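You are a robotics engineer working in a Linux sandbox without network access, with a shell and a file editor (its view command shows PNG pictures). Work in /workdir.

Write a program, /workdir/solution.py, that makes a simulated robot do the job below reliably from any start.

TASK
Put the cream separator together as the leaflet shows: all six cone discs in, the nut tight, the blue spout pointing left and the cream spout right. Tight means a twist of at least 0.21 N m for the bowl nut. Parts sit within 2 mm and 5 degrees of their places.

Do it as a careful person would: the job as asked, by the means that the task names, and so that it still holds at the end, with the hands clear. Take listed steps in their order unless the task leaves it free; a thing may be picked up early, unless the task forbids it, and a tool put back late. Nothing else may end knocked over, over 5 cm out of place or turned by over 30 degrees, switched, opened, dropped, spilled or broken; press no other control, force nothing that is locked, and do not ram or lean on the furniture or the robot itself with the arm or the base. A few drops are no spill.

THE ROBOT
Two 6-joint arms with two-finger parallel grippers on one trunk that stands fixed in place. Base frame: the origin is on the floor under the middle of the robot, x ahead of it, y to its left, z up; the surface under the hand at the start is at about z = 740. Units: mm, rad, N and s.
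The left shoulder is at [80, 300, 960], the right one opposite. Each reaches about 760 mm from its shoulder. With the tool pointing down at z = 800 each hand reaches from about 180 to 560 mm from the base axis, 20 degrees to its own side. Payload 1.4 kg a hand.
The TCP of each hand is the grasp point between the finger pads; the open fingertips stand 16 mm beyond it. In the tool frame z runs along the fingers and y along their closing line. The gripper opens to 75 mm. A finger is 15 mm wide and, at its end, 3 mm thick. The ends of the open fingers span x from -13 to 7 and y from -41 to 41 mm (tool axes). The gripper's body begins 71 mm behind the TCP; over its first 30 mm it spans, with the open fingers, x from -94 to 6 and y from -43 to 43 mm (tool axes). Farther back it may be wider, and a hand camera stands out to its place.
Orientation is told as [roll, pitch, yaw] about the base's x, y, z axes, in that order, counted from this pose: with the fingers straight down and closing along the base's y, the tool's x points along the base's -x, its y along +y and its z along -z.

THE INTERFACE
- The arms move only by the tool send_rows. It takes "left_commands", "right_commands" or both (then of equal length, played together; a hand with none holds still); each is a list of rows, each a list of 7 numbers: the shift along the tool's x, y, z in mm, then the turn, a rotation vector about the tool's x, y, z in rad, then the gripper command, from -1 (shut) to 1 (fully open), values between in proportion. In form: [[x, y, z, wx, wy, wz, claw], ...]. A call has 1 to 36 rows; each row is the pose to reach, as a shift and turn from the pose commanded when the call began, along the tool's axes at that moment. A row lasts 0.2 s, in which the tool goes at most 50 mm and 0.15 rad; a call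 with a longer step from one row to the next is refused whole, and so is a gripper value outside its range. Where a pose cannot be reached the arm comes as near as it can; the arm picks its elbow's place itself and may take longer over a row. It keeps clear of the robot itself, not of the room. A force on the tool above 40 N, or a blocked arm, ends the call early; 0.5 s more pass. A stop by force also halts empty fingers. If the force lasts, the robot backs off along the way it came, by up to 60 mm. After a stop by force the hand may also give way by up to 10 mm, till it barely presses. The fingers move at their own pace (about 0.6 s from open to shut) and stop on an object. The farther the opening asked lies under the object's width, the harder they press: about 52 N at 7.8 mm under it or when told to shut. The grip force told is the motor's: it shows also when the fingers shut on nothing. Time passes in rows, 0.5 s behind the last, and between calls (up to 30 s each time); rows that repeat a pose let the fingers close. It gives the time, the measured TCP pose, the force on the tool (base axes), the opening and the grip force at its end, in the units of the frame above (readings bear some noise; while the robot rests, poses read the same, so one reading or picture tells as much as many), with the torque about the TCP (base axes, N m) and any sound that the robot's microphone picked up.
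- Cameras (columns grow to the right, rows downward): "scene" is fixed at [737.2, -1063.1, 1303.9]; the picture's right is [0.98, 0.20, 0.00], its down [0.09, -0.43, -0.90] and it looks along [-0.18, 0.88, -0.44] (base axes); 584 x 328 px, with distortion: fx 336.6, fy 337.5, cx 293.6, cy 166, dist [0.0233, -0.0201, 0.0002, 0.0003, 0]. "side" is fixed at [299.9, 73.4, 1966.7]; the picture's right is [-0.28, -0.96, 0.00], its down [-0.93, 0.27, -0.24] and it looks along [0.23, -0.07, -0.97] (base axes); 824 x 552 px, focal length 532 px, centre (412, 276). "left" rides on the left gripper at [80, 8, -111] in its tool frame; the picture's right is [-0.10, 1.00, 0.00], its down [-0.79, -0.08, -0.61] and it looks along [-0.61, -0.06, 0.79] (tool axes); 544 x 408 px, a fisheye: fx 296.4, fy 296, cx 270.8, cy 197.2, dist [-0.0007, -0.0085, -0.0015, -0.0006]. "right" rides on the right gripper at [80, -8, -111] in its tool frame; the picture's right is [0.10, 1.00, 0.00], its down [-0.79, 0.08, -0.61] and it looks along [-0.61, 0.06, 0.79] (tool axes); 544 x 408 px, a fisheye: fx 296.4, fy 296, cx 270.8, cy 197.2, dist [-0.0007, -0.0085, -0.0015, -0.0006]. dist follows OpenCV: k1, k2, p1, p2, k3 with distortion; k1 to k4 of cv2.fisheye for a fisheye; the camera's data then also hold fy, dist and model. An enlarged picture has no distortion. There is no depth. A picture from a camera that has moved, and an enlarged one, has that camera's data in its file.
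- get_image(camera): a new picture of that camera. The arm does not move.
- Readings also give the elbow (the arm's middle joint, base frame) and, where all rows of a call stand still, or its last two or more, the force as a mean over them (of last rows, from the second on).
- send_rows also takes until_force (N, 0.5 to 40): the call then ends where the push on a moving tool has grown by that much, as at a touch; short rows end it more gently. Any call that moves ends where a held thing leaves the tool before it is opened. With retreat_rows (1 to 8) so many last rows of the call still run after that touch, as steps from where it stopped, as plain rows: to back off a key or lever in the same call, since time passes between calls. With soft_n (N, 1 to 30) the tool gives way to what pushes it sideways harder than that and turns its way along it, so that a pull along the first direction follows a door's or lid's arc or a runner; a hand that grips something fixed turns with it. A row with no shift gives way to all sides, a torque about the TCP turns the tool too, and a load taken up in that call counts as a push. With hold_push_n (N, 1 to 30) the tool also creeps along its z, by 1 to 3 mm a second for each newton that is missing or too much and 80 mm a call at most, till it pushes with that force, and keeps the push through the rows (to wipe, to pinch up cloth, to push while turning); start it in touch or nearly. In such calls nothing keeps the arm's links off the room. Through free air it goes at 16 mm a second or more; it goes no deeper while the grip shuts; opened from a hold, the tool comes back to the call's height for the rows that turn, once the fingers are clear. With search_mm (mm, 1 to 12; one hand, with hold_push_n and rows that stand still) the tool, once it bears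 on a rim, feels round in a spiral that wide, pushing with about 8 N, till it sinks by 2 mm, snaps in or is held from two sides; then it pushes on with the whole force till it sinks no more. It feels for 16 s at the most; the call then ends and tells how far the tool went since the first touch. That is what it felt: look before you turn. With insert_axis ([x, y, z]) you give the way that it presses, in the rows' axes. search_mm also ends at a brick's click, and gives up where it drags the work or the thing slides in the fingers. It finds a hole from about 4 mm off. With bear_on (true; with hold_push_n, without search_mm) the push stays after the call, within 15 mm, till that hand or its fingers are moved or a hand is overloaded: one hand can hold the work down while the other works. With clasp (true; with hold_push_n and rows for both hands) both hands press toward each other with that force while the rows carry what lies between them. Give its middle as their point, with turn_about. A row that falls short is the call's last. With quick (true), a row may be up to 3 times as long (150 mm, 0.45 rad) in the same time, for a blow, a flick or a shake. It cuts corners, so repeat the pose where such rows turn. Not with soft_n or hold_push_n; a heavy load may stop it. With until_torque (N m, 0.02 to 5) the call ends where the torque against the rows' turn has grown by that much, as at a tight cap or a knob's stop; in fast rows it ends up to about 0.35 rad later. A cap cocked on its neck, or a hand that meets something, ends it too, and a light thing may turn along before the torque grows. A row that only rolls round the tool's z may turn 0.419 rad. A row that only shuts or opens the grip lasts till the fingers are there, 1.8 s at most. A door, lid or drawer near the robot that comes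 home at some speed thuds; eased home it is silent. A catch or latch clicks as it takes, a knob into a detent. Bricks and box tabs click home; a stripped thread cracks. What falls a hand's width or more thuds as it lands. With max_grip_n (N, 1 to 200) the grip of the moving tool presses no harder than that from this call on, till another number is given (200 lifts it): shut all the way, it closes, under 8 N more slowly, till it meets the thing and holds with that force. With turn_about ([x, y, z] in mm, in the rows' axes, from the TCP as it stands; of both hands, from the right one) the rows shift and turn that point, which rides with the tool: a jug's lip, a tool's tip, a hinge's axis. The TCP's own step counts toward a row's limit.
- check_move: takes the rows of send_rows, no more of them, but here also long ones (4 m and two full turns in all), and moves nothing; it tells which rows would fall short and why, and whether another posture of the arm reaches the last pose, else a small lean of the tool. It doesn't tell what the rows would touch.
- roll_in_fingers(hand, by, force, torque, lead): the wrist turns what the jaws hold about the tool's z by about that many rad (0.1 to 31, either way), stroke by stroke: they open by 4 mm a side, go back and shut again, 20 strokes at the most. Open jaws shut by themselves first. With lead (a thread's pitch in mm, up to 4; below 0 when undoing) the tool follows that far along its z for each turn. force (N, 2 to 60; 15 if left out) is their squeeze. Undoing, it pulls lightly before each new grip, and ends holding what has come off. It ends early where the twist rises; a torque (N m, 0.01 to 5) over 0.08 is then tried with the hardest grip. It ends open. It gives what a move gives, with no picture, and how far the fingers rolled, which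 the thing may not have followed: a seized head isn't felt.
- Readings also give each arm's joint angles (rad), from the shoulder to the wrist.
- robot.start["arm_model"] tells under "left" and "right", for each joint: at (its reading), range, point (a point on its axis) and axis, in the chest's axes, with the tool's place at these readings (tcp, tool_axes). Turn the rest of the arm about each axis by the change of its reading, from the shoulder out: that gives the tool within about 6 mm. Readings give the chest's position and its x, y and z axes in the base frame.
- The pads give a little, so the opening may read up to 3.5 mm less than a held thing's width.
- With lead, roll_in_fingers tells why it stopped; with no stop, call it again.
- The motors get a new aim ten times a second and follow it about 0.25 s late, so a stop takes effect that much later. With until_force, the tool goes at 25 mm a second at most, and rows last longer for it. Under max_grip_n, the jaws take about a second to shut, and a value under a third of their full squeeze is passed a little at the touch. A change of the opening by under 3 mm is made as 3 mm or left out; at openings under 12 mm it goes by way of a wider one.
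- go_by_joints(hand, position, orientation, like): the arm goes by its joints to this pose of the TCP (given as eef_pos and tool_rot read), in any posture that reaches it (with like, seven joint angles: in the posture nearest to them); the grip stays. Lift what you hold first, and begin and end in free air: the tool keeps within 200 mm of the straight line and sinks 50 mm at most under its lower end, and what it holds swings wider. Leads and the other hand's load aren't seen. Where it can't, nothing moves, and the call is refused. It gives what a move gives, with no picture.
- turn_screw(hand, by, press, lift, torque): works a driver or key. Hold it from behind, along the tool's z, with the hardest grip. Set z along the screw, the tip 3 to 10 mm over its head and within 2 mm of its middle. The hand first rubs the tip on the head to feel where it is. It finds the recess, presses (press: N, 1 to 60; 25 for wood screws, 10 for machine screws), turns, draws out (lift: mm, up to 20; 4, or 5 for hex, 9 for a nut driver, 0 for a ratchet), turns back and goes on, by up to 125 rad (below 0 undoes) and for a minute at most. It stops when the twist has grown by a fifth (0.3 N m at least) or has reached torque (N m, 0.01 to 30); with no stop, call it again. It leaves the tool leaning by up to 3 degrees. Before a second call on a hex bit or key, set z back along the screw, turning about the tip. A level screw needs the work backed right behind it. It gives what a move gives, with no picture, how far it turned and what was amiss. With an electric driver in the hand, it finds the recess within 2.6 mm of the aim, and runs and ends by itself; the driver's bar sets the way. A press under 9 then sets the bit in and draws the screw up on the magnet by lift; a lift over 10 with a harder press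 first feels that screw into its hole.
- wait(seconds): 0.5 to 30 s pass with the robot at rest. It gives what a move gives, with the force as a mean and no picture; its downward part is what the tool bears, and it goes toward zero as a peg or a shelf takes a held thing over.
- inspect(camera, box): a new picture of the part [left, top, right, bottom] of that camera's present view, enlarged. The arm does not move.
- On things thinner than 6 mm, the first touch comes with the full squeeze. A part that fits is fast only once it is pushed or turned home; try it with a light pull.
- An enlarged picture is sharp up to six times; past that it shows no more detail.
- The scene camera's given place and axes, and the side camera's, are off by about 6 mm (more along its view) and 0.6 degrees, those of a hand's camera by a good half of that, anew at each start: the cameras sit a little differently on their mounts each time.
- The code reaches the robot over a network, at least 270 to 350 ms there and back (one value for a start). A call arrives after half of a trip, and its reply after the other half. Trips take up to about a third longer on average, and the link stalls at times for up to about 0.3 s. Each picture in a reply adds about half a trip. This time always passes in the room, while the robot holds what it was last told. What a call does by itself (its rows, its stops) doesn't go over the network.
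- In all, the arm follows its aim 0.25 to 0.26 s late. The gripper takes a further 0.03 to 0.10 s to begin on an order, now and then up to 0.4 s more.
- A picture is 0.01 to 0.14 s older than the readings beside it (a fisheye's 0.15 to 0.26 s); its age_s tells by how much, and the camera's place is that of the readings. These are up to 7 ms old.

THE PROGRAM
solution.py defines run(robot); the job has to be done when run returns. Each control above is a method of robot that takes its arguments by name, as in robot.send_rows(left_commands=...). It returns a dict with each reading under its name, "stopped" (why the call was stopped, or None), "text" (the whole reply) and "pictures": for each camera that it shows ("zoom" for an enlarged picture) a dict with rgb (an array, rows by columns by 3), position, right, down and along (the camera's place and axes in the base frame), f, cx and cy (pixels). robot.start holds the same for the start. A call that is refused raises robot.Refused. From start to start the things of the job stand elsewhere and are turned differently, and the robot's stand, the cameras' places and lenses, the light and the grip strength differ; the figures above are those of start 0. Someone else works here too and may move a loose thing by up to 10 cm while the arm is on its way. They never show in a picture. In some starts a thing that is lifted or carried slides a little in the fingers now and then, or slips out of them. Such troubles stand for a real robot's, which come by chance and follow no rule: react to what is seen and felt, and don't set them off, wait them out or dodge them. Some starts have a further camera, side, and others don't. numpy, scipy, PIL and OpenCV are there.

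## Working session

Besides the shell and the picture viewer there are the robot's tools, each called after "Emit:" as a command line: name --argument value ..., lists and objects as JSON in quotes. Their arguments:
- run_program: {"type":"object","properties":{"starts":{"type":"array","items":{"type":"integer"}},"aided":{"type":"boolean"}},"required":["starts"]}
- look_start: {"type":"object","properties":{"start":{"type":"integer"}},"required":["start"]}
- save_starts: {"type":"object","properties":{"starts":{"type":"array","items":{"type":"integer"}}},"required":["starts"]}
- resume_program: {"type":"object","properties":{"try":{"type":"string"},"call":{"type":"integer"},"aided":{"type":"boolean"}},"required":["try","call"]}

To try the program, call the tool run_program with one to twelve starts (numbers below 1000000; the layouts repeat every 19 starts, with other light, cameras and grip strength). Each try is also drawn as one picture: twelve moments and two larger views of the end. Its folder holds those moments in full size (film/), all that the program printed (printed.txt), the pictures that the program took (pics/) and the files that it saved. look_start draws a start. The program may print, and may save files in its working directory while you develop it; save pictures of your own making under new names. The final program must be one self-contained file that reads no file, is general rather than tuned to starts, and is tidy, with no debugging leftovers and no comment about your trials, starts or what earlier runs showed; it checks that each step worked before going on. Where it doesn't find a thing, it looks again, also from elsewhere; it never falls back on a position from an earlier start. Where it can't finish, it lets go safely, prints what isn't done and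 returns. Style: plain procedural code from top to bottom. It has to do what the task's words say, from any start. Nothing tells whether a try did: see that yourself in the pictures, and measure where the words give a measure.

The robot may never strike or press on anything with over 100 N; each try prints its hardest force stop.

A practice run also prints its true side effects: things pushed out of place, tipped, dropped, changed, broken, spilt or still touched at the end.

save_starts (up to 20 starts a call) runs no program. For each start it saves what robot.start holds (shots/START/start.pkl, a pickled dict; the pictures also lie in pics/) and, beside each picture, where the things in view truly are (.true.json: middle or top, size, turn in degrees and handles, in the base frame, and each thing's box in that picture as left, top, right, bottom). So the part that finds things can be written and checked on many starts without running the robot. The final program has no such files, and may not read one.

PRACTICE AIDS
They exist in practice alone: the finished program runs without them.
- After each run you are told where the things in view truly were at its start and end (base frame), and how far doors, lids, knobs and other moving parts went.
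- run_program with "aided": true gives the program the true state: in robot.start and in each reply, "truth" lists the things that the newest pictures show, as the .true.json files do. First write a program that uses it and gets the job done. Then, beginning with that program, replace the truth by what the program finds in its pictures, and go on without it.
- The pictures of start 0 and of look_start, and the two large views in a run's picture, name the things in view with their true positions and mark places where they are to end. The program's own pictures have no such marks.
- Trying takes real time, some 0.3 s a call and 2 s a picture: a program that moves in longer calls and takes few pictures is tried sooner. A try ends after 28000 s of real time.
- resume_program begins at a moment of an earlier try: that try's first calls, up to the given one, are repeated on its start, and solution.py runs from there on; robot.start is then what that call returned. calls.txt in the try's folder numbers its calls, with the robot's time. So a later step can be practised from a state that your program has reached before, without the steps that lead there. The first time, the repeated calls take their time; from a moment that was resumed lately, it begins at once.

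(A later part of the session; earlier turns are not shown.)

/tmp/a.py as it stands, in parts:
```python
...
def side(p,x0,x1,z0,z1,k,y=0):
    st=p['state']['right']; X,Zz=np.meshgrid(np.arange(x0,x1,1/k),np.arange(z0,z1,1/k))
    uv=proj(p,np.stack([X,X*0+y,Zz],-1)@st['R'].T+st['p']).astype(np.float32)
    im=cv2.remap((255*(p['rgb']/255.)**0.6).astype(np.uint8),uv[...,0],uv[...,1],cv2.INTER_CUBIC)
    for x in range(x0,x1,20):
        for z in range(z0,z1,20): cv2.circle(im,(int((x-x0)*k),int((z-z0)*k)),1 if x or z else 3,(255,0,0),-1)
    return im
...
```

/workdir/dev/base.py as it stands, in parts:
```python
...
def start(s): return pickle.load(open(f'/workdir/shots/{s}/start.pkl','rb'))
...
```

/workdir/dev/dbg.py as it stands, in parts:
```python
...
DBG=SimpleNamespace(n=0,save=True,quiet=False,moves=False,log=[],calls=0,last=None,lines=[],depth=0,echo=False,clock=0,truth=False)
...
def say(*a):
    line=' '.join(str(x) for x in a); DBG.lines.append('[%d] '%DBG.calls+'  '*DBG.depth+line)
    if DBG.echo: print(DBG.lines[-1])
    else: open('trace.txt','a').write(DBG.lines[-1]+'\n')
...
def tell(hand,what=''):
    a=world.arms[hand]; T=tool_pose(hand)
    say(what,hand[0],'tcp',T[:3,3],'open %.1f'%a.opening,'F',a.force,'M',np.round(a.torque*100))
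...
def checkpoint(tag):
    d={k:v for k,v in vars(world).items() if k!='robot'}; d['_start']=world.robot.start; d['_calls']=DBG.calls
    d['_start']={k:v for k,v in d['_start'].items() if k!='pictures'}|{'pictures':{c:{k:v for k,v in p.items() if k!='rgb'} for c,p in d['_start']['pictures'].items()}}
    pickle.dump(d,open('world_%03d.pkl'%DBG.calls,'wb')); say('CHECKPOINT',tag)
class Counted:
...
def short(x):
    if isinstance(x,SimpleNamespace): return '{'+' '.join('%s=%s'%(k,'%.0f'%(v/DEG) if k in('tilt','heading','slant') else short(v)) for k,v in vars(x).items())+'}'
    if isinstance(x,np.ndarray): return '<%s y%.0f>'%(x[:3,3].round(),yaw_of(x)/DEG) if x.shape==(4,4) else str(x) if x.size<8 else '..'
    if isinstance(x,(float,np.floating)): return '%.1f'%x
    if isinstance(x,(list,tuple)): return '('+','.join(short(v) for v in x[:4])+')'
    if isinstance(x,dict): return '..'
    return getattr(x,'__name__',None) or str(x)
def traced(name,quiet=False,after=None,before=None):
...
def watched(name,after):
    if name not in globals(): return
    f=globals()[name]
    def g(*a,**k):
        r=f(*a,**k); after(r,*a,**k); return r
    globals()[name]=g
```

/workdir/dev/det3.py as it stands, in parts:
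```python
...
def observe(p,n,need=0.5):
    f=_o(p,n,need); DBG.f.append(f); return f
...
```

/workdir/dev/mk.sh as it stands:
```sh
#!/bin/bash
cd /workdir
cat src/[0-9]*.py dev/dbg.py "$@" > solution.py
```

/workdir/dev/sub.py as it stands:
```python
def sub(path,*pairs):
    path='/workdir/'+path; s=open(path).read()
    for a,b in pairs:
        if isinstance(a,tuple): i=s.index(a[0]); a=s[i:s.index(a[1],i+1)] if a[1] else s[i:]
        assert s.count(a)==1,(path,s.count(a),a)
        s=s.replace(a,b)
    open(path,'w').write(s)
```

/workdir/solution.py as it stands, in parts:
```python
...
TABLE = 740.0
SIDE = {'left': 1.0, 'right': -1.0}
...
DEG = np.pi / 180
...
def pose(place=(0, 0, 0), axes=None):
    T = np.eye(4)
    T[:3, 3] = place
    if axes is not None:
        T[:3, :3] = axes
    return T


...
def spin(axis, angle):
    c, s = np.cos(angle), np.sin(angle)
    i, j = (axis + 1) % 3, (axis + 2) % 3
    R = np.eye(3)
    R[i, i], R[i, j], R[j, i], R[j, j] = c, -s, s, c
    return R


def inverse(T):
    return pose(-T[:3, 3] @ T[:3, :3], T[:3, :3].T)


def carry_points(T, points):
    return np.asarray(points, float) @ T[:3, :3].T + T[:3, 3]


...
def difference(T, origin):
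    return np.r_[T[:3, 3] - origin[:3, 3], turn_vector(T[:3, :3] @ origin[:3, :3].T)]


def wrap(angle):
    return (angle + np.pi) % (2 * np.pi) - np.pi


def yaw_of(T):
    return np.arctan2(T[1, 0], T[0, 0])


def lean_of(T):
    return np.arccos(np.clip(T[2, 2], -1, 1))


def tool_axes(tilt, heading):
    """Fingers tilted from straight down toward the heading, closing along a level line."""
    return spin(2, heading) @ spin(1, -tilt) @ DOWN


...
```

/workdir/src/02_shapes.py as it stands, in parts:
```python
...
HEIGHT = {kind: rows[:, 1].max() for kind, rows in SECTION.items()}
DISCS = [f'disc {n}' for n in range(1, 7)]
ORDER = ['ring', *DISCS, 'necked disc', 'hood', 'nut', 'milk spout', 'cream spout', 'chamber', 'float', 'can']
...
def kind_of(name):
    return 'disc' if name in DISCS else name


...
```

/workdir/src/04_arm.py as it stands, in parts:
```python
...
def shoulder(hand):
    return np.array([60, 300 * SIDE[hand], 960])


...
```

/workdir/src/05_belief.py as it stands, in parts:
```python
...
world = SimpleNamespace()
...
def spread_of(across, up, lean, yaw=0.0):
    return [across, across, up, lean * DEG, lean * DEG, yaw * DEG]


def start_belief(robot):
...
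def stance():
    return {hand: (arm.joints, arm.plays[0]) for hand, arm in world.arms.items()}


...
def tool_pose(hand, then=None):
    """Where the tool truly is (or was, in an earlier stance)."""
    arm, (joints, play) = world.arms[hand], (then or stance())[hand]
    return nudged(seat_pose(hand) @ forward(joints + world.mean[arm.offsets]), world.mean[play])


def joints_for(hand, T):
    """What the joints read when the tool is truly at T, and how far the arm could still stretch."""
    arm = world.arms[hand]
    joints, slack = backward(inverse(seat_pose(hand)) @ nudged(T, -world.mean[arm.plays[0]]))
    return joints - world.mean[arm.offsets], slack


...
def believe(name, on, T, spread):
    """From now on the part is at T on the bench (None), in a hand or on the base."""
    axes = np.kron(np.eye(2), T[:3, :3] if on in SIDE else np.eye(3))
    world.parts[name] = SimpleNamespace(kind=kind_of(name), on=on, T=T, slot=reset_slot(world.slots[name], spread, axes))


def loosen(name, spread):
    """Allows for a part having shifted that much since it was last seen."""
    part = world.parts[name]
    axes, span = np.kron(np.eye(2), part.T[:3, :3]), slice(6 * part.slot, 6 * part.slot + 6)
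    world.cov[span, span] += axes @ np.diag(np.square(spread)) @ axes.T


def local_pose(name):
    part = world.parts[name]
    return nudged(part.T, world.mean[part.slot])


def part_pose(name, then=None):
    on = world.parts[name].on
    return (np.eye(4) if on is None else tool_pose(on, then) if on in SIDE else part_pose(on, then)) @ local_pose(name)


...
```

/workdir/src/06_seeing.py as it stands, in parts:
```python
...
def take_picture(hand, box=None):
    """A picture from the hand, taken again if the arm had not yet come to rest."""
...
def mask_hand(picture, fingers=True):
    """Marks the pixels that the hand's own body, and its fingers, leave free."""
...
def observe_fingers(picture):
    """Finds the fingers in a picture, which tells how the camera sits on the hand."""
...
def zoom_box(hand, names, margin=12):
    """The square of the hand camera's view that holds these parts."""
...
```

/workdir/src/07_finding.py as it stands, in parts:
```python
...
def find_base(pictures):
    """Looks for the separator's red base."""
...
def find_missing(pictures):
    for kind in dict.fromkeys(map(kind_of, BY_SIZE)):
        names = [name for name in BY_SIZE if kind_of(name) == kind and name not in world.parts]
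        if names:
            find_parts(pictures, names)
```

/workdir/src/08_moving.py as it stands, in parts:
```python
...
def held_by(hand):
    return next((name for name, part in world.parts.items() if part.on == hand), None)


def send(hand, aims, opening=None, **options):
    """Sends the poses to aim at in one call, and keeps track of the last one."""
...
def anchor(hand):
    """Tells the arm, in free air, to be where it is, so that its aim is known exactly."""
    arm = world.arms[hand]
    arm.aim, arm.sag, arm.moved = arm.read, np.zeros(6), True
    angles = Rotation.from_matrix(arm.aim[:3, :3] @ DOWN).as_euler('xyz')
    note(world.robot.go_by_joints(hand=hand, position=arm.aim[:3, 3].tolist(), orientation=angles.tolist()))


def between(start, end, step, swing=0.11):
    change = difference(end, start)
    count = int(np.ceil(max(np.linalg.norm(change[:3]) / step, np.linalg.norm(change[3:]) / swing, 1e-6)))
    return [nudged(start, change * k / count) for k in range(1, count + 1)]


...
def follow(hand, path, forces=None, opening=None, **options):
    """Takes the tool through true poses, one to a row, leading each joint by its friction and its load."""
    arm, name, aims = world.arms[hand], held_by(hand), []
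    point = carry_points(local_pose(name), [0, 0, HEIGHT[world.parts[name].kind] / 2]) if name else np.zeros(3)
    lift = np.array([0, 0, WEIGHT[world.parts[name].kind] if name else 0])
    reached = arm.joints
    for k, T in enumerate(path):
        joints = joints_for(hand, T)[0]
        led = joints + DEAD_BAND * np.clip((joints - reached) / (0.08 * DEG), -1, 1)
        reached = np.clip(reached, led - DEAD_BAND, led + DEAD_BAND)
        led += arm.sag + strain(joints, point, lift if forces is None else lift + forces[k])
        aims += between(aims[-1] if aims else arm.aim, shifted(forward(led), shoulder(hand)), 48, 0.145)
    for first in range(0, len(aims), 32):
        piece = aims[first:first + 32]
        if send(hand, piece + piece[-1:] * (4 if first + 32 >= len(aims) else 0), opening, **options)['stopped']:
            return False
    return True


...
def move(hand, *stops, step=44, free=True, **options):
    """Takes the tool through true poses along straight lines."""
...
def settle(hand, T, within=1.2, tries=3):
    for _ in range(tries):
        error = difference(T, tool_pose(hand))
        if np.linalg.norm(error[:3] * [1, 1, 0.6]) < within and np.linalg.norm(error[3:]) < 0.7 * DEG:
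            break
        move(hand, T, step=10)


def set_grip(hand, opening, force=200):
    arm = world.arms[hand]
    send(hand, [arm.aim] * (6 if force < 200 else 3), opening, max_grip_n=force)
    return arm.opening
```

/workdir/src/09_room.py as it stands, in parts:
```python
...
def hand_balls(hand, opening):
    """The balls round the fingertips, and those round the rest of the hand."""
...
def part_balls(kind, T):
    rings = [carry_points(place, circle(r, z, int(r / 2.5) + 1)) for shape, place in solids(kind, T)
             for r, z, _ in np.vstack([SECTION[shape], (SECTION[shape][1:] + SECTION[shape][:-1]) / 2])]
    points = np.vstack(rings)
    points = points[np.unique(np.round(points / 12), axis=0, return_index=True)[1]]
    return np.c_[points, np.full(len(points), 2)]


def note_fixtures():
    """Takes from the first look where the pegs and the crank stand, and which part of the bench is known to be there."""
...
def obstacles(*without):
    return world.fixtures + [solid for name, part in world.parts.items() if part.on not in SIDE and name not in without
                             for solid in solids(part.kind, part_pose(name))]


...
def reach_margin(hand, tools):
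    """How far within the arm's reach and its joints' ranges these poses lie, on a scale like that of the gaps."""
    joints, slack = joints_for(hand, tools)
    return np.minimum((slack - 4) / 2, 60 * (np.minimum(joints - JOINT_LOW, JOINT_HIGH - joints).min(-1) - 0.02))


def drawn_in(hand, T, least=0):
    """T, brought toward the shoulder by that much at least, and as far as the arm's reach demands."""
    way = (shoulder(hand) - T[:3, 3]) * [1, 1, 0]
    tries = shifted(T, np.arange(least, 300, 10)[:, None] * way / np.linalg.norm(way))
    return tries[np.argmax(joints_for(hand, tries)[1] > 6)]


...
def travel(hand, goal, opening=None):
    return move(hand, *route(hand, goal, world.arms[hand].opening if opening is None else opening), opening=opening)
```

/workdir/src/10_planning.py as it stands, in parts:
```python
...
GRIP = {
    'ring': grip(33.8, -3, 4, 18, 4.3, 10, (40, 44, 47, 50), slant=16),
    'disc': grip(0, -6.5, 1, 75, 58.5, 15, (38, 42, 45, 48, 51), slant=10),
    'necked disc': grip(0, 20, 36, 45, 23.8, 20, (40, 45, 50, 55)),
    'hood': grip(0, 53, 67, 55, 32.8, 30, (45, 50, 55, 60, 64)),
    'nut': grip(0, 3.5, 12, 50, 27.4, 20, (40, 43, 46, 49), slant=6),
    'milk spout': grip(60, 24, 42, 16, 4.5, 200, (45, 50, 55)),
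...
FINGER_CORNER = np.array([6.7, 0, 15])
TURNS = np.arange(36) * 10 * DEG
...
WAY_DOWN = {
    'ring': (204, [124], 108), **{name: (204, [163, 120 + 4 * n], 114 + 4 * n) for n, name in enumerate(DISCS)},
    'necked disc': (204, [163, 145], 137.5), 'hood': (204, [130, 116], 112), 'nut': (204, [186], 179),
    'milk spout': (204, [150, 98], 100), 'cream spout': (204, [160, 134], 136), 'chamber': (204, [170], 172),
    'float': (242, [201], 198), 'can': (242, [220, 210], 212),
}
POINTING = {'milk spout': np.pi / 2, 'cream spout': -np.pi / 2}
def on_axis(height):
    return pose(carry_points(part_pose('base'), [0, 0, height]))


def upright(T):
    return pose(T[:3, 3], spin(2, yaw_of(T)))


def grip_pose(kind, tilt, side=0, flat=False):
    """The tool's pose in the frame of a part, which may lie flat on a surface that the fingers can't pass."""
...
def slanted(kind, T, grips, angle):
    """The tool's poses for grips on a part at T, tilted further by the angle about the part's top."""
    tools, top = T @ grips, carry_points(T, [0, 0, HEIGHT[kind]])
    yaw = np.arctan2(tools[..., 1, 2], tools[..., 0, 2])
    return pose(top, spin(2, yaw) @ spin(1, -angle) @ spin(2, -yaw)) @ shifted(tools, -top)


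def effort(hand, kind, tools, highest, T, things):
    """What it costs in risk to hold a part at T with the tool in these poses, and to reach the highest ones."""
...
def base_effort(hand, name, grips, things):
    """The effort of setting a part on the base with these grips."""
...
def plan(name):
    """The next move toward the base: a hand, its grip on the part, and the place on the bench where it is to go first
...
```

```bash
cd /workdir/dev; python - <<'E'
from sub import sub
sub('src/10_planning.py',("grip(0, 3.5, 12, 50, 27.4","grip(0, 3.5, 12, 43, 27.4"))
sub('src/08_moving.py',("(4 if first + 32 >= len(aims) else 0)","(3 if first + 32 >= len(aims) else 0)"))
E
cat > ../src/11_handling.py <<'E'
# ---------------------------------------------------------------- handling the parts

SEEN = 0.42


def look(hand, *names, wide=False):
    """Takes one picture, and tells for each of the parts whether it shows near its believed place."""
    picture = take_picture(hand, None if wide else zoom_box(hand, names))
    return [observe(picture, name, SEEN) >= SEEN for name in names]


def park(hand):
    goal = pose([280, 480 * SIDE[hand], 1000], tool_axes(20 * DEG, 15 * DEG * SIDE[hand]))
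    if np.linalg.norm(difference(goal, tool_pose(hand))[:3]) > 40:
        travel(hand, goal)


def use(hand):
    park('left' if hand == 'right' else 'right')


def holds(hand, name):
    width = GRIP[kind_of(name)].width
    return max(width - 4, 0.4 * width) < world.arms[hand].opening < width + 4


def foot_of(name):
    return part_pose(name)[2, 3] - part_pose('base')[2, 3]


def below(name):
    """The base and the last part on it that shows, by which the hand finds its way there."""
    parts = [other for other in ORDER[1:ORDER.index(name)] if other not in ('nut', 'float')]
    return (['base'] if ORDER.index(name) < ORDER.index('cream spout') else []) + parts[-1:]


def let_go(hand, name):
    """Eases off whatever the hand presses on, opens, and rises till the fingers are clear."""
    arm, way = world.arms[hand], GRIP[kind_of(name)]
    arm.sag = np.zeros(6)
    send(hand, [arm.read] * 2)
    T = part_pose(name)
    set_grip(hand, way.width + 10)
    believe(name, None, T, spread_of(2, 4, 2, 2))
    move(hand, drawn_in(hand, raised(tool_pose(hand), way.top - way.low + 25)), step=15)


def lose(hand, name):
    print(f'The {kind_of(name)} has left the fingers.')
    del world.parts[name]
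    set_grip(hand, GRIP[kind_of(name)].opening)


def take(hand, name, grip):
    """Picks a part up, and finds how it sits in the fingers."""
    way, on_base = GRIP[kind_of(name)], world.parts[name].on == 'base'

    def tool(height):
        return raised(upright(part_pose(name)) @ grip, height)

    use(hand)
    travel(hand, drawn_in(hand, tool(75)), way.opening)
    loosen(name, spread_of(3, 2, 0.5, 2))
    if not look(hand, name, wide=True)[0]:
        del world.parts[name]
        return False
    if reach_margin(hand, tool(0)) < -1:
        return False
    move(hand, tool(way.top - way.low + 10), step=25)
    look(hand, name)
    move(hand, tool(0), step=10)
    settle(hand, tool(0))
    set_grip(hand, 0, way.force)
    if not holds(hand, name):
        let_go(hand, name)
        return False
    rise = max(10, WAY_DOWN[name][0] - foot_of(name)) if on_base else 40
    believe(name, hand, inverse(tool_pose(hand)) @ part_pose(name), spread_of(1.5, 1.5, 3, 2))
    move(hand, drawn_in(hand, raised(tool_pose(hand), rise)), step=12)
    if not holds(hand, name):
        lose(hand, name)
        return False
    if not look(hand, name)[0]:
        loosen(name, spread_of(4, 4, 8, 5))
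        look(hand, name)
    return True


def carry(hand, name, goal):
    """Takes the held part to a pose of the tool; False if it slips out on the way."""
    for _ in range(3):
        arrived = travel(hand, goal)
        if not holds(hand, name):
            lose(hand, name)
            return False
        if arrived:
            break
    return True


def set_down(hand, name, spot):
    """Sets the held part on the bench, pointing as the spot does if the hand can turn so far."""
    kind, grip = kind_of(name), inverse(local_pose(name))
    spot = raised(spot, max(0, 1 - carry_points(grip, FINGER_CORNER)[2]))
    if name not in POINTING:
        tools = spot @ pose(axes=spin(2, TURNS)) @ grip
        spot = spot @ pose(axes=spin(2, TURNS[np.argmin(effort(hand, kind, tools, raised(tools, 30), spot, obstacles()))]))
    if carry(hand, name, drawn_in(hand, raised(spot @ grip, 35))):
        move(hand, raised(spot @ grip, -1), step=10, free=False)
        let_go(hand, name)
        T = upright(part_pose(name))
        believe(name, None, raised(T, TABLE - T[2, 3]), spread_of(4, 0.5, 0.3, 2))


def over_base(hand, name, yaw, height):
    """The tool's pose that has the held part on the spindle's line, slanted no more than the reach demands."""
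    kind, T = kind_of(name), on_axis(height) @ pose(axes=spin(2, yaw))
    for slant in np.arange(0, GRIP[kind].slant + 7 * DEG, DEG):
        tool = slanted(kind, T, inverse(local_pose(name)), slant)
        if joints_for(hand, tool)[1] > 7:
            break
    return tool


def lower(hand, name, yaw, height):
    """Lowers the held part to a height; where it catches, it is pressed lightly and nudged to all sides."""
    for sideways, down in ((0, 0), (1.5, 1.5), (2.5, 2), (3.5, 3)):
        if sideways:
            forces = [(sideways * np.cos(2.83 * (k // 2)), sideways * np.sin(2.83 * (k // 2)), -down) for k in range(20)]
            follow(hand, [over_base(hand, name, yaw, foot_of(name))] * 22, np.array(forces + [(0, 0, -down)] * 2))
        move(hand, over_base(hand, name, yaw, height), step=9, free=False)
        if foot_of(name) < height + 4.5 or not holds(hand, name):
            return True
    return False


def set_on(hand, name):
    """Brings the held part over the spindle, lines it up by sight, lowers it and lets go."""
    arrival, gates, _ = WAY_DOWN[name]
    yaw = POINTING.get(name)
    if yaw is None:
        grips = pose(axes=spin(2, TURNS)) @ inverse(local_pose(name))
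        yaw = TURNS[np.argmin(base_effort(hand, name, grips, obstacles()))]
    if not carry(hand, name, over_base(hand, name, yaw, arrival)):
        return
    for _ in range(3):
        for _ in range(3):
            loosen(name, spread_of(1.5, 1.5, 2, 2))
            seen = look(hand, name, *below(name))
            goal = over_base(hand, name, yaw, arrival)
            near = np.linalg.norm(difference(goal, tool_pose(hand))[:2]) < 4
            settle(hand, goal)
            if near and seen[0] and any(seen[1:]):
                break
        if all(lower(hand, name, yaw, height) for height in gates):
            break
        move(hand, over_base(hand, name, yaw, arrival), step=12)
    let_go(hand, name)


def sits(hand, name):
    """Looks where a part that was let go over the spindle has come to rest, and tells whether that is its place."""
    seat, T = WAY_DOWN[name][2] + 9 * (name == 'nut'), inverse(part_pose('base')) @ part_pose(name)
    fall = max(0, T[2, 3] - seat)
    believe(name, 'base', pose([0, 0, seat], spin(2, yaw_of(T))), spread_of(0.7, 1.5, 1.5, 3))
    if name in ('milk spout', 'cream spout', 'float'):
        travel(hand, view_of(hand, on_axis(seat + 20)[:3, 3]))
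    picture = take_picture(hand, zoom_box(hand, [name, *below(name)]))
    for other in below(name):
        observe(picture, other, SEEN)
    if observe(picture, name, SEEN) < SEEN:
        believe(name, 'base', pose([0, 0, seat + fall / 2 + 5], spin(2, yaw_of(T))), spread_of(3, fall / 2 + 8, 5, 5))
        if observe(picture, name, SEEN) < SEEN:
            del world.parts[name]
            return False
    T = local_pose(name)
    return (np.linalg.norm(T[:2, 3]) < 2 and abs(T[2, 3] - seat) < 2 and lean_of(T) < 3.5 * DEG
            and abs(wrap(yaw_of(T) - POINTING.get(name, yaw_of(T)))) < 2.5 * DEG)


def view_of(hand, point):
    """A pose from which the hand's camera looks down on a point, past the fingers."""
    way = point - shoulder(hand)
    heading = np.arctan2(way[1], way[0])
    axes = tool_axes(38 * DEG, heading)
    return drawn_in(hand, pose(point + spin(2, heading) @ [-220, 0, 140] - axes @ CAMERA_ON_HAND, axes))


def nut_tool(foot, heading):
    return on_axis(foot) @ pose(axes=spin(2, heading)) @ grip_pose('nut', 75 * DEG)


def widest_swing(hand):
    """The headings, clockwise, through which a hand can best carry the nut round."""
    headings = np.arange(140, -141, -5) * DEG
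    seat = WAY_DOWN['nut'][2]
    costs = effort(hand, 'nut', nut_tool(seat, headings), nut_tool(seat + 20, headings), on_axis(seat), obstacles('nut'))
    for count in range(26, 7, -1):
        sums = np.convolve(np.minimum(costs, 1e3), np.ones(count), 'valid')
        first = np.argmin(sums)
        if costs[first:first + count].max() < 3:
            return headings[first:first + count]
    return headings[:0]


def tighten():
    """Screws the nut down stroke by stroke, till it stands on the hood and turns no further."""
    swings = {hand: widest_swing(hand) for hand in SIDE}
    hand = max(SIDE, key=lambda hand: len(swings[hand]))
    arm, swing, seat = world.arms[hand], swings[hand], WAY_DOWN['nut'][2]
    if not len(swing):
        return False
    use(hand)
    foot = foot_of('nut')
    travel(hand, nut_tool(foot + 20, swing[-1]), 50)
    look(hand, 'hood', 'nut')
    move(hand, nut_tool(foot, swing[-1]), step=10)
    for stroke in range(45):
        follow(hand, [nut_tool(foot, heading) for heading in np.linspace(yaw_of(tool_pose(hand) @ inverse(grip_pose('nut', 75 * DEG))), swing[0], 18)[1:]])
        if stroke == 0:
            look(hand, 'hood', 'nut')
        settle(hand, nut_tool(foot, swing[0]))
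        set_grip(hand, 0, 30)
        if not holds(hand, 'nut'):
            break
        free = follow(hand, nut_tool(foot, swing[1:]), np.tile([0, 0, -1.5], (len(swing), 1)), until_torque=0.3)
        resists = not free or arm.opening > GRIP['nut'].width + 0.6
        arm.sag = np.zeros(6)
        send(hand, [arm.read] * 2)
        set_grip(hand, 50)
        foot = max(seat, foot - 2 * (swing[0] - swing[-1]) / (2 * np.pi))
        believe('nut', 'base', pose([0, 0, foot]), spread_of(0.3, 1.5, 0.5))
        if resists or stroke % 4 == 3:
            look(hand, 'hood', 'nut')
            foot = foot_of('nut')
            if resists and foot < foot_of('hood') + HEIGHT['hood'] + 1.2:
                move(hand, raised(tool_pose(hand), 25), step=12)
                return True
    set_grip(hand, 50)
    move(hand, raised(tool_pose(hand), 25), step=12)
    return False


E
cat > ../src/12_job.py <<'E'
# ---------------------------------------------------------------- the job

# Where a hand goes to look over the bench: x, y toward its own side, z, tilt and heading toward its own side.
FIRST_VIEWS = [(350, 330, 1030, 12, 15), (340, 230, 1030, 18, -35), (360, 300, 1020, 36, -12)]
OTHER_VIEWS = [(430, 380, 1050, 25, 25), (440, 180, 1080, 30, -30), (300, 150, 1000, 8, -40)]


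def survey(views):
    pictures = []
    for hand in SIDE:
        use(hand)
        for x, y, z, tilt, heading in views:
            travel(hand, pose([x, y * SIDE[hand], z], tool_axes(tilt * DEG, heading * DEG * SIDE[hand])))
            pictures.append(mask_hand(take_picture(hand)))
    return pictures


def first_look():
    """Finds how the cameras sit, the base and the parts."""
    pictures = []
    for hand, arm in world.arms.items():
        pictures.append(dict(world.robot.start['pictures'][hand], hand=hand, stance=stance(), opening=arm.opening))
        observe_fingers(pictures[-1])
        anchor(hand)
    for hand in SIDE:
        for x, y, z, tilt, heading in FIRST_VIEWS:
            move(hand, pose([x, y * SIDE[hand], z], tool_axes(tilt * DEG, heading * DEG * SIDE[hand])))
            pictures.append(take_picture(hand))
        observe_fingers(pictures[-3])
        move(hand, parking(hand))
    pictures = [mask_hand(picture) for picture in pictures]
    if not find_base(pictures):
        return False
    find_missing(pictures)
    note_fixtures()
    discs = sorted((world.parts[name] for name in DISCS if name in world.parts), key=lambda part: part.T[0, 3])
    for name, part in zip(DISCS, discs):
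        world.parts[name], world.slots[name] = part, part.slot
    return True


def find_again(name):
    for views in (FIRST_VIEWS, OTHER_VIEWS):
        find_missing(survey(views))
        if name in world.parts:
            return True
    return False


def fit(name):
    """Gets one part into its place."""
    for _ in range(9):
        if name not in world.parts and not find_again(name):
            return False
        step = plan(name)
        if step is None:
            return False
        if not take(step.hand, name, step.grip):
            continue
        if step.spot is not None:
            set_down(step.hand, name, step.spot)
            continue
        set_on(step.hand, name)
        if name in world.parts and sits(step.hand, name):
            return name != 'nut' or tighten()
    return False


def run(robot):
    start_belief(robot)
    left_to_do = list(ORDER)
    if first_look():
        while left_to_do and fit(left_to_do[0]):
            left_to_do.pop(0)
        for hand in SIDE:
            park(hand)
    print('Not done: ' + ', '.join(left_to_do) if left_to_do else 'The separator is put together.')
E
python - <<'E'
from sub import sub
sub('src/11_handling.py',("""def park(hand):
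    goal = pose([280, 480 * SIDE[hand], 1000], tool_axes(20 * DEG, 15 * DEG * SIDE[hand]))
    if np.linalg.norm(difference(goal, tool_pose(hand))[:3]) > 40:
        travel(hand, goal)
""","""def parking(hand):
    return pose([280, 480 * SIDE[hand], 1000], tool_axes(20 * DEG, 15 * DEG * SIDE[hand]))


def park(hand):
    if np.linalg.norm(difference(parking(hand), tool_pose(hand))[:3]) > 40:
        travel(hand, parking(hand))
"""))
E
cat > full.py <<'E'
# ---- tracing of the whole job
DBG.save=True
def _pl(r,name):
    if r is not None:
        G=upright(part_pose(name))@r.grip; say('PLAN',name,r.hand,'tilt %.0f head %.0f cost %.1f'%(np.arccos(-G[2,2])/DEG,np.arctan2(G[1,2],G[0,2])/DEG,r.cost),'spot',None if r.spot is None else short(r.spot),'slack %.0f'%joints_for(r.hand,G)[1])
    else: say('PLAN',name,'NONE')
watched('plan',_pl)
watched('set_grip',lambda r,h,o,f=200: o==0 and tell(h,'gripped'))
watched('lower',lambda r,h,n,y,z: tell(h,'lowered %s to %.0f is %.1f off %s lean %.1f'%(r,z,foot_of(n),part_pose(n)[:2,3]-on_axis(foot_of(n))[:2,3],lean_of(part_pose(n))/DEG)))
_follow=follow
def follow(hand,path,forces=None,opening=None,**o):
    r=_follow(hand,path,forces,opening,**o)
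    if forces is not None: tell(hand,('stroke' if o else 'wiggled')+' %s'%r)
    return r
def _si(r,h,n):
    say('SITS',n,r,*((local_pose(n)[:3,3],'lean %.1f yaw %.1f'%(lean_of(local_pose(n))/DEG,yaw_of(local_pose(n))/DEG)) if n in world.parts else ()))
watched('sits',_si)
def _ro(r,h,g,o):
    poses=np.array([T for a,b in zip([tool_pose(h)]+r,r) for T in between(a,b,15,0.1)]); n=held_by(h); balls=np.vstack(hand_balls(h,o)+((part_balls(kind_of(n),local_pose(n)),) if n else ()))
    g=gap(poses,balls,obstacles()); m=reach_margin(h,poses).min()
    if g.min()<10 or m<0: say('route',h[0],[tuple(T[:3,3].round().astype(int).tolist()) for T in r],'gap %.0f (ends %.0f %.0f) reach %.1f'%(g.min(),g[0],g[-1],m))
watched('route',_ro)
for n in ('take','set_on','set_down','tighten','find_again','draw_near'): traced(n)
traced('first_look',quiet=True,after=lambda r:say('missing',[n for n in ORDER if n not in world.parts]))
traced('find_missing',quiet=True)
traced('fit',before=lambda n:(checkpoint(n+' clock %.0f'%DBG.clock)))
_run=run
def run(robot):
    _run(Counted(robot)); say('END clock',DBG.clock); print('calls',DBG.calls,'clock',DBG.clock,'pics',DBG.n)
E
./mk.sh dev/full.py; cd ..; python -c "import solution"
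```

```text
(no output)
```

Emit:
run_program --starts '[0,6]'

```text
start 0: the program ran to its end; ended at 2582 s after 886 calls; force stops 0; side effects: none; picture: runs/028_start0/film.png
truly, at the start (base frame, mm): sealing ring middle [395.0, 323.0, 762.0], turned -91.0 degrees; cone disc middle [394.0, 235.0, 769.0], turned -91.0 degrees; cone disc middle [393.0, 147.0, 769.0], turned -91.0 degrees; cone disc middle [392.0, 59.0, 769.0], turned -91.0 degrees; cone disc middle [485.0, 322.0, 769.0], turned -91.0 degrees; cone disc middle [484.0, 234.0, 769.0], turned -91.0 degrees; cone disc middle [483.0, 146.0, 769.0], turned -91.0 degrees; necked disc middle [482.0, 58.0, 778.0], turned -91.0 degrees; bowl hood middle [479.0, -68.0, 773.0], turned -83.0 degrees; milk spout middle [646.0, 53.0, 770.0], turned 117.0 degrees; cream spout middle [436.0, -312.0, 761.0], turned -96.0 degrees; float chamber middle [648.0, -283.0, 768.0], turned 103.0 degrees; float middle [526.0, -559.0, 752.0], turned -35.0 degrees; milk can middle [707.0, -496.0, 783.0], turned -154.0 degrees; bowl nut middle [395.0, -79.0, 746.0], turned -22.0 degrees; peg board middle [439.0, 191.0, 760.0], turned -91.0 degrees
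truly, at the end (base frame, mm): sealing ring middle [596.0, -100.0, 850.0], turned -168.0 degrees; cone disc middle [595.0, -100.0, 871.0], turned -126.0 degrees; cone disc middle [595.0, -100.0, 867.0], turned -127.0 degrees; cone disc middle [595.0, -101.0, 863.0], turned -126.0 degrees; cone disc middle [595.0, -100.0, 879.0], turned -119.0 degrees; cone disc middle [595.0, -101.0, 875.0], turned -142.0 degrees; necked disc middle [595.0, -100.0, 895.0], turned -115.0 degrees; bowl hood middle [595.0, -100.0, 885.0], turned -82.0 degrees; milk spout middle [596.0, -62.0, 870.0], turned 89.0 degrees; cream spout middle [596.0, -135.0, 897.0], turned -91.0 degrees; float chamber middle [596.0, -98.0, 940.0], turned 112.0 degrees; float middle [599.0, -99.0, 950.0], turned 20.0 degrees; milk can middle [595.0, -97.0, 1010.0], turned -113.0 degrees; bowl nut middle [595.0, -100.0, 925.0], turned 53.0 degrees; peg board middle [438.0, 191.0, 760.0], turned -91.0 degrees
truly, parts that move: separator crank turns from 0 (shut) to 360 (open) degrees: -0 at the start, -0 to -0 on the way, -0 at the end
The milk spout has left the fingers.
The cream spout has left the fingers.
Not done: can
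calls 886 clock 2581.9 pics 281

start 6: the program ran to its end; ended at 2050 s after 748 calls; force stops 0; side effects: none; picture: runs/028_start6/film.png
truly, at the start (base frame, mm): sealing ring middle [458.0, 345.0, 762.0], turned -97.0 degrees; cone disc middle [447.0, 257.0, 769.0], turned -97.0 degrees; cone disc middle [437.0, 170.0, 769.0], turned -97.0 degrees; cone disc middle [427.0, 83.0, 769.0], turned -97.0 degrees; cone disc middle [547.0, 334.0, 769.0], turned -97.0 degrees; cone disc middle [537.0, 247.0, 769.0], turned -97.0 degrees; cone disc middle [526.0, 159.0, 769.0], turned -97.0 degrees; necked disc middle [516.0, 72.0, 778.0], turned -97.0 degrees; bowl hood middle [477.0, -69.0, 773.0], turned 94.0 degrees; milk spout middle [689.0, 189.0, 770.0], turned 93.0 degrees; cream spout middle [442.0, -340.0, 761.0], turned -99.0 degrees; float chamber middle [695.0, -235.0, 768.0], turned 6.0 degrees; float middle [486.0, -566.0, 752.0], turned 114.0 degrees; milk can middle [656.0, -449.0, 783.0], turned -93.0 degrees; bowl nut middle [365.0, -55.0, 746.0], turned 119.0 degrees; peg board middle [487.0, 208.0, 760.0], turned -97.0 degrees
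truly, at the end (base frame, mm): sealing ring middle [596.0, -99.0, 850.0], turned -168.0 degrees; cone disc middle [595.0, -100.0, 871.0], turned -128.0 degrees; cone disc middle [595.0, -100.0, 867.0], turned -128.0 degrees; cone disc middle [594.0, -100.0, 863.0], turned -122.0 degrees; cone disc middle [595.0, -100.0, 883.0], turned -151.0 degrees; cone disc middle [595.0, -100.0, 879.0], turned -151.0 degrees; cone disc middle [595.0, -100.0, 875.0], turned -139.0 degrees; necked disc middle [595.0, -100.0, 896.0], turned -116.0 degrees; bowl hood middle [594.0, -101.0, 886.0], turned 83.0 degrees; milk spout middle [597.0, -64.0, 870.0], turned 90.0 degrees; cream spout middle [597.0, -138.0, 897.0], turned -89.0 degrees; float chamber middle [597.0, -102.0, 940.0], turned 24.0 degrees; float middle [600.0, -101.0, 950.0], turned 60.0 degrees; milk can middle [741.0, 143.0, 783.0], turned -80.0 degrees; peg board middle [487.0, 209.0, 760.0], turned -97.0 degrees
truly, parts that move: separator crank turns from 0 (shut) to 360 (open) degrees: -0 at the start, -0 to -0 on the way, -0 at the end
Not done: can
calls 748 clock 2049.7 pics 247
```

```bash
cd /workdir; git add -A src dev >/dev/null; git commit -qm "full pipeline first version"; grep -E "SITS|CHECKPOINT|STOPPED|SOUND|lowered False|wiggled|find_again|route|stroke" runs/028_start0/trace.txt | cut -c1-170 | head -130
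```

```text
[16] CHECKPOINT ring clock 36
[36]   SITS ring True [ -0.6  -0.1 108.6] lean 0.6 yaw -79.7
[36] CHECKPOINT disc 1 clock 102
[52]     wiggled True r tcp [ 588.6 -105.6  916.8] open 58.5 F [ 0.5  1.1 -0.6] M [-2. -1.  0.]
[58]   SITS disc 1 True [ -0.2  -0.6 114.4] lean 0.4 yaw -31.0
[58] CHECKPOINT disc 2 clock 169
[73]     wiggled True r tcp [ 586.1 -105.8  913.7] open 58.5 F [ 0.6 -0.1 -0.1] M [2. 7. 2.]
[79]   SITS disc 2 True [ -0.3  -0.4 118.1] lean 0.1 yaw -40.6
[79] CHECKPOINT disc 3 clock 228
[95]     wiggled True r tcp [ 587.6 -105.   917.3] open 58.2 F [2.  0.6 0.2] M [-2.  7.  2.]
[101]   SITS disc 3 True [ -0.4  -0.2 121.7] lean 0.2 yaw -40.5
[101] CHECKPOINT disc 4 clock 288
[120]   SITS disc 4 True [ -0.2  -0.4 125.5] lean 0.3 yaw -49.4
[120] CHECKPOINT disc 5 clock 339
[140]   SITS disc 5 True [ -0.    0.4 130. ] lean 0.4 yaw -29.8
[140] CHECKPOINT disc 6 clock 393
[154]     wiggled True l tcp [588.6 -95.8 914.4] open 58.2 F [-0.9  1.2 -1.5] M [ 2. -1.  1.]
[160]   SITS disc 6 True [  0.1   0.3 134. ] lean 0.1 yaw -51.0
[160] CHECKPOINT necked disc clock 449
[183]   SITS necked disc True [  0.2   0.3 137.3] lean 0.6 yaw -19.9
[183] CHECKPOINT hood clock 513
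[198]     wiggled True r tcp [ 590.1 -103.2  930.5] open 32.2 F [ 0.4  0.3 -1.8] M [ 0.  1. -1.]
[203]   SITS hood True [ -1.1  -0.3 112. ] lean 0.7 yaw -2.0
[203] CHECKPOINT nut clock 568
[219]   SITS nut True [  0.2  -0.  188.2] lean 0.1 yaw -10.7
[228]     stroke True r tcp [591.4 -97.6 938.5] open 27.0 F [-1.9 -3.5  0.3] M [-5. -6.  4.]
[233]     stroke True r tcp [590.6 -97.3 937.9] open 27.0 F [-3.4 -5.6  0.5] M [  5. -25.   8.]
[238]     stroke True r tcp [591.1 -97.4 938.9] open 28.6 F [-3.7 -4.1  0.2] M [ -1. -12.   0.]
[244]     stroke True r tcp [591.3 -99.8 938.3] open 28.9 F [-3.1 -3.8  0. ] M [ 4. -9.  5.]
[250]     stroke True r tcp [ 592.3 -100.7  937.2] open 27.0 F [-3.5 -4.3 -0.7] M [-3. -6.  6.]
[255]     stroke True r tcp [ 591.9 -100.2  936.5] open 27.0 F [-4.3 -5.2 -0.2] M [ 15. -18.   7.]
[260]     stroke True r tcp [ 592.4 -100.6  934.5] open 27.0 F [-2.3 -5.2  0. ] M [  7. -10.   4.]
[265]     stroke True r tcp [ 592.  -100.5  934. ] open 27.0 F [-3.6 -5.4  0.9] M [ 15. -11.   6.]
[271]     stroke True r tcp [ 592.3 -100.8  932.6] open 27.0 F [-3.9 -4.9 -0.2] M [  6. -12.   8.]
[276]     stroke True r tcp [ 592.  -100.4  933.6] open 27.0 F [-3.8 -6.   0.5] M [ 7. -9.  4.]
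[281]     stroke True r tcp [ 591.8 -100.5  932.5] open 27.0 F [-2.7 -3.8  1.7] M [ 10. -19.   7.]
[286]     stroke True r tcp [ 592.4 -100.7  931.8] open 27.0 F [-3.6 -4.9 -0.1] M [  6. -12.   8.]
[292]     stroke True r tcp [ 593.  -100.9  930.9] open 27.0 F [-3.8 -5.3  0.6] M [ 2. -3.  7.]
[297]     STOPPED stopped in row 4 (right hand): the torque grew by the amount asked; the commanded pose is now the measured one
[297]     stroke False r tcp [ 593.2 -104.   932.6] open 28.3 F [-2.9  0.2 -0.3] M [  5. -10.  -2.]
[301] CHECKPOINT milk spout clock 896
[312]     route r [(574, 30, 1007), (572, -48, 1007), (572, -48, 983)] gap 2 (ends 12 33) reach 5.4
[313]     STOPPED stopped in row 10 (right hand): the held thing left the tool; the commanded pose is now the measured one
[314]   > find_again milk spout
[328]   < find_again True
[350]   SITS milk spout False [  0.6   0.6 101. ] lean 0.2 yaw 86.0
[369]   SITS milk spout True [  1.2  -0.2 101.3] lean 0.2 yaw 90.4
[369] CHECKPOINT cream spout clock 1074
[378]     STOPPED stopped in row 9 (right hand): the held thing left the tool; the commanded pose is now the measured one
[379]   > find_again cream spout
[393]   < find_again True
[411]   SITS cream spout True [  0.7  -0.3 137.6] lean 0.2 yaw -90.3
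[411] CHECKPOINT chamber clock 1180
[428]   SITS chamber True [  0.6  -0.5 171.9] lean 0.5 yaw 9.4
[428] CHECKPOINT float clock 1222
[447]   SITS float True [  0.3   1.  196.1] lean 2.0 yaw 64.8
[447] CHECKPOINT can clock 1274
[462]     wiggled True r tcp [ 590.5 -189.3 1040.8] open 4.4 F [ 1.1  0.2 -0.3] M [-8. 14.  2.]
[465]     wiggled True r tcp [ 590.9 -189.  1039.6] open 4.4 F [-2.2 -1.4  0. ] M [-5. 10. 12.]
[467]     wiggled True r tcp [ 590.9 -189.3 1039.5] open 4.4 F [-1.3 -0.4  0.7] M [-2. 10.  7.]
[469]     wiggled True r tcp [ 589.8 -190.1 1039. ] open 4.4 F [0.6 0.6 3.2] M [ 2. 19.  9.]
[470]     lowered False to 210 is 221.0 off [-3.  -0.9] lean 0.4 r tcp [ 590.1 -189.7 1039.4] open 4.4 F [-1.3 -1.   2.3] M [-12.  41.  18.]
[475]     wiggled True r tcp [ 588.1 -190.1 1042.3] open 4.4 F [ 0.6 -0.1 -1. ] M [-10.  -1.   2.]
[478]     wiggled True r tcp [ 590.1 -188.7 1040.6] open 4.4 F [ 1.3 -0.2  0.5] M [-6.  5.  1.]
[480]     wiggled True r tcp [ 590.5 -188.6 1040.4] open 4.4 F [-1.6 -0.4 -1.4] M [-4. -4.  4.]
[482]     wiggled True r tcp [ 589.6 -189.9 1040.1] open 4.2 F [ 0.1 -0.4  0.5] M [-1.  4. -2.]
[483]     lowered False to 210 is 220.9 off [-0.7  0.3] lean 0.4 r tcp [ 589.2 -188.8 1040.9] open 4.2 F [2.1 0.3 4.4] M [-10.  43.  17.]
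[490]     wiggled True r tcp [ 589.8 -188.8 1040.3] open 4.2 F [2.2 0.8 2.1] M [-6.  8.  1.]
[492]     wiggled True r tcp [ 588.7 -189.  1039.9] open 4.2 F [ 0.4  0.1 -0.4] M [-3. -2.  0.]
[494]     wiggled True r tcp [ 588.8 -189.7 1039.7] open 4.2 F [-0.7 -0.1  0.5] M [ 2.  0. -3.]
[495]     lowered False to 210 is 220.5 off [-0.4  2.2] lean 0.7 r tcp [ 589.4 -187.5 1040.2] open 4.2 F [4.1 0.5 4.8] M [-3. 45. 26.]
[500]   SITS can False [  2.3  -4.3 224.7] lean 10.7 yaw 38.3
[510]     route r [(552, -28, 1068)] gap 9 (ends 9 11) reach 51.5
[519]     wiggled True r tcp [ 548.8  -28.7 1049.9] open 5.5 F [-1.4 -0.2 -1.3] M [ 6. -3.  3.]
[521]     wiggled True r tcp [ 548.3  -28.2 1042.5] open 5.2 F [2.8 0.6 0.7] M [10.  4.  7.]
[524]     wiggled True r tcp [ 549.   -28.2 1042.6] open 5.2 F [ 0.4  0.3 -0.9] M [4. 4. 3.]
[526]     wiggled True r tcp [ 547.7  -29.3 1042.3] open 5.2 F [1.7 0.9 0. ] M [0. 6. 8.]
[528]     wiggled True r tcp [ 548.4  -27.3 1041.7] open 5.2 F [-0.4 -0.1  0.5] M [ 4. -7.  7.]
[529]     lowered False to 210 is 219.5 off [ 2.3 -0.1] lean 0.7 r tcp [ 550.2  -28.8 1042.7] open 5.2 F [0.7 1.3 4.4] M [-21.  39. -19.]
[537]     wiggled True r tcp [ 560.9  -25.3 1043.2] open 5.2 F [-1.8 -0.8 -1.4] M [ 5. -3.  0.]
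[539]     wiggled True r tcp [ 561.1  -25.  1042.9] open 5.2 F [-1.3 -1.2 -0.8] M [ 6. -1.  4.]
[541]     wiggled True r tcp [ 561.   -25.  1042.3] open 5.2 F [-0.4 -0.1  0.9] M [-4. -5. -1.]
[542]     lowered False to 210 is 220.3 off [ 1.2 -1.8] lean 0.9 r tcp [ 561.8  -26.  1042.7] open 5.2 F [-1.7  0.6  2.9] M [-20.  44. -31.]
[552]     wiggled True r tcp [ 563.9  -20.4 1051.9] open 5.2 F [1.7 1.  1.1] M [1. 7. 2.]
[554]     wiggled True r tcp [ 565.   -20.2 1051.9] open 5.2 F [-0.5  0.  -1.1] M [10. -3.  0.]
[556]     wiggled True r tcp [ 563.7  -17.8 1050.9] open 4.9 F [-0.7  0.  -0.6] M [  5. -13.   8.]
[557]     lowered False to 220 is 228.0 off [4.2 1.6] lean 1.3 r tcp [ 566.4  -20.7 1051.8] open 4.9 F [2.9 2.2 1.5] M [ 5. 12.  0.]
[562]   SITS can False [  3.3  -0.7 224.5] lean 11.9 yaw 43.8
[579]     wiggled True r tcp [ 618.5 -185.4 1049.5] open 5.5 F [ 0.9  0.9 -0.2] M [-1. -2.  1.]
[581]     wiggled True r tcp [ 617.  -186.1 1042.2] open 5.5 F [1.9 0.4 0.3] M [-7.  0.  0.]
[584]     wiggled True r tcp [ 616.7 -186.5 1041.5] open 5.5 F [0.4 0.3 0.5] M [-9.  7.  1.]
[586]     wiggled True r tcp [ 616.6 -185.1 1041. ] open 5.5 F [-2.  -0.6  1. ] M [-2. -5.  8.]
[588]     wiggled True r tcp [ 616.4 -186.1 1040.8] open 5.5 F [ 0.5 -0.2  1.7] M [-1.  7.  6.]
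[589]     lowered False to 210 is 220.6 off [-2.3  1.1] lean 0.5 r tcp [ 616.6 -184.4 1041.2] open 5.5 F [ 0.2 -0.9  2.6] M [-16.  32.  33.]
[594]     wiggled True r tcp [ 618.6 -185.3 1043. ] open 5.2 F [-2.3  0.  -2.1] M [ -4. -11.  -3.]
[597]     wiggled True r tcp [ 618.3 -184.8 1041.7] open 5.2 F [-0.5 -0.3  0.4] M [-2.  2.  5.]
[599]     wiggled True r tcp [ 618.7 -183.9 1041.3] open 5.2 F [-1.4 -2.  -0.4] M [-1. -2. 10.]
[601]     wiggled True r tcp [ 618.  -184.9 1041.1] open 5.2 F [-1.3 -0.1  1.4] M [-1.  4.  4.]
[602]     lowered False to 210 is 220.7 off [-2.3  1.1] lean 0.5 r tcp [ 617.6 -183.3 1041.8] open 5.2 F [-1.1 -1.4  2.4] M [-19.  35.  22.]
[607]     wiggled True r tcp [ 615.4 -185.8 1043.9] open 5.2 F [-2.4 -0.8 -1.7] M [-11. -11.  -1.]
[610]     wiggled True r tcp [ 617.3 -185.  1042.2] open 5.2 F [-0.1  1.  -0.1] M [-7. -5.  1.]
[612]     wiggled True r tcp [ 617.5 -184.9 1041.7] open 5.2 F [-1.2  0.   0.5] M [-6. -2.  3.]
[614]     wiggled True r tcp [ 616.6 -185.6 1041. ] open 5.2 F [-1.1  0.   0.6] M [-2.  6.  4.]
[615]     lowered False to 210 is 220.7 off [-2.1  1.2] lean 0.8 r tcp [ 616.4 -184.  1041.7] open 5.2 F [ 0.2 -0.4  2.9] M [-13.  40.  23.]
[620]   SITS can False [  5.4  -3.7 225.8] lean 8.8 yaw 50.3
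[634]     wiggled True r tcp [ 547.9  -27.9 1043.2] open 5.7 F [ 3.4  0.2 -1.1] M [14.  3. 12.]
[637]     wiggled True r tcp [ 548.8  -29.2 1040.7] open 5.7 F [1.7 0.  0.2] M [1. 4. 0.]
[639]     wiggled True r tcp [ 548.7  -28.6 1040.6] open 5.7 F [1.5 0.1 0.7] M [-5.  6. -1.]
[641]     wiggled True r tcp [ 548.6  -28.4 1040. ] open 5.7 F [ 0.4  0.3 -0.4] M [-3. -1.  6.]
[642]     lowered False to 210 is 220.5 off [4.9 2.1] lean 1.6 r tcp [ 551.   -27.9 1041.2] open 5.7 F [4.6 2.7 1.6] M [ -2.  20. -16.]
[650]     wiggled True r tcp [ 552.9  -26.1 1049. ] open 5.7 F [2.6 1.1 0.3] M [1. 7. 0.]
[652]     wiggled True r tcp [ 552.8  -27.1 1042. ] open 5.7 F [ 2.6  0.3 -1.3] M [ 7.  0. 11.]
[655]     wiggled True r tcp [ 552.9  -26.4 1040.8] open 5.7 F [0.5 0.1 0.1] M [1. 7. 4.]
[657]     wiggled True r tcp [ 554.3  -25.6 1040.5] open 5.7 F [-0.4  0.7  0.3] M [-1.  1.  2.]
[659]     wiggled True r tcp [ 553.3  -26.5 1039.9] open 5.5 F [1.2 1.1 0.7] M [-11.   5.   5.]
[660]     lowered False to 210 is 219.8 off [3.7 0.1] lean 1.4 r tcp [ 555.5  -26.6 1041.1] open 5.5 F [ 1.1 -0.2  1.5] M [-9. 27. -9.]
[665]     wiggled True r tcp [ 556.1  -24.2 1043.1] open 5.5 F [ 0.   0.2 -2.2] M [16. -6. 10.]
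[668]     wiggled True r tcp [ 556.6  -25.  1040.7] open 5.5 F [-1.  -1.6 -2. ] M [14. -3.  5.]
[670]     wiggled True r tcp [ 557.4  -24.  1040.7] open 5.5 F [0.5 0.4 0.1] M [-3.  5.  3.]
[672]     wiggled True r tcp [ 556.8  -23.8 1040.3] open 5.5 F [2.3 1.6 2.1] M [-9.  2.  7.]
[673]     lowered False to 210 is 220.0 off [ 3.6 -0.2] lean 1.3 r tcp [ 559.6  -24.2 1041.2] open 5.5 F [0.3 0.1 0.7] M [-3. 18. -6.]
[678]   SITS can False [ -4.2  -2.4 226.6] lean 8.7 yaw 49.7
[696]     wiggled True r tcp [ 541.   -34.7 1042.5] open 3.9 F [-0.3  0.3 -1.2] M [13. -2. 11.]
[699]     wiggled True r tcp [ 541.1  -34.9 1038.7] open 3.9 F [-0.3 -1.  -1.3] M [ 4.  4. -2.]
[701]     wiggled True r tcp [ 540.7  -35.  1038.6] open 3.9 F [-0.1 -0.9 -0.4] M [-3.  3. -1.]
[703]     wiggled True r tcp [ 541.7  -34.7 1038.3] open 3.9 F [-0.8 -0.3 -0.2] M [-8. -9.  4.]
[704]     lowered False to 210 is 220.0 off [2.8 0.7] lean 1.0 r tcp [ 543.3  -34.6 1039.5] open 3.9 F [-0.7 -0.8  2.4] M [-22.  29. -14.]
[714]     wiggled True r tcp [ 530.8  -43.6 1047.2] open 3.9 F [0.6 0.1 0. ] M [-2.  5. -4.]
[716]     wiggled True r tcp [ 529.7  -44.  1040.5] open 3.6 F [ 0.  -0.3 -2.2] M [10. -7.  1.]
[719]     wiggled True r tcp [ 531.   -43.2 1039.9] open 3.6 F [ 0.8  0.  -0.7] M [-2.  1.  4.]bash: git: command not found
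bash: git: command not found
```

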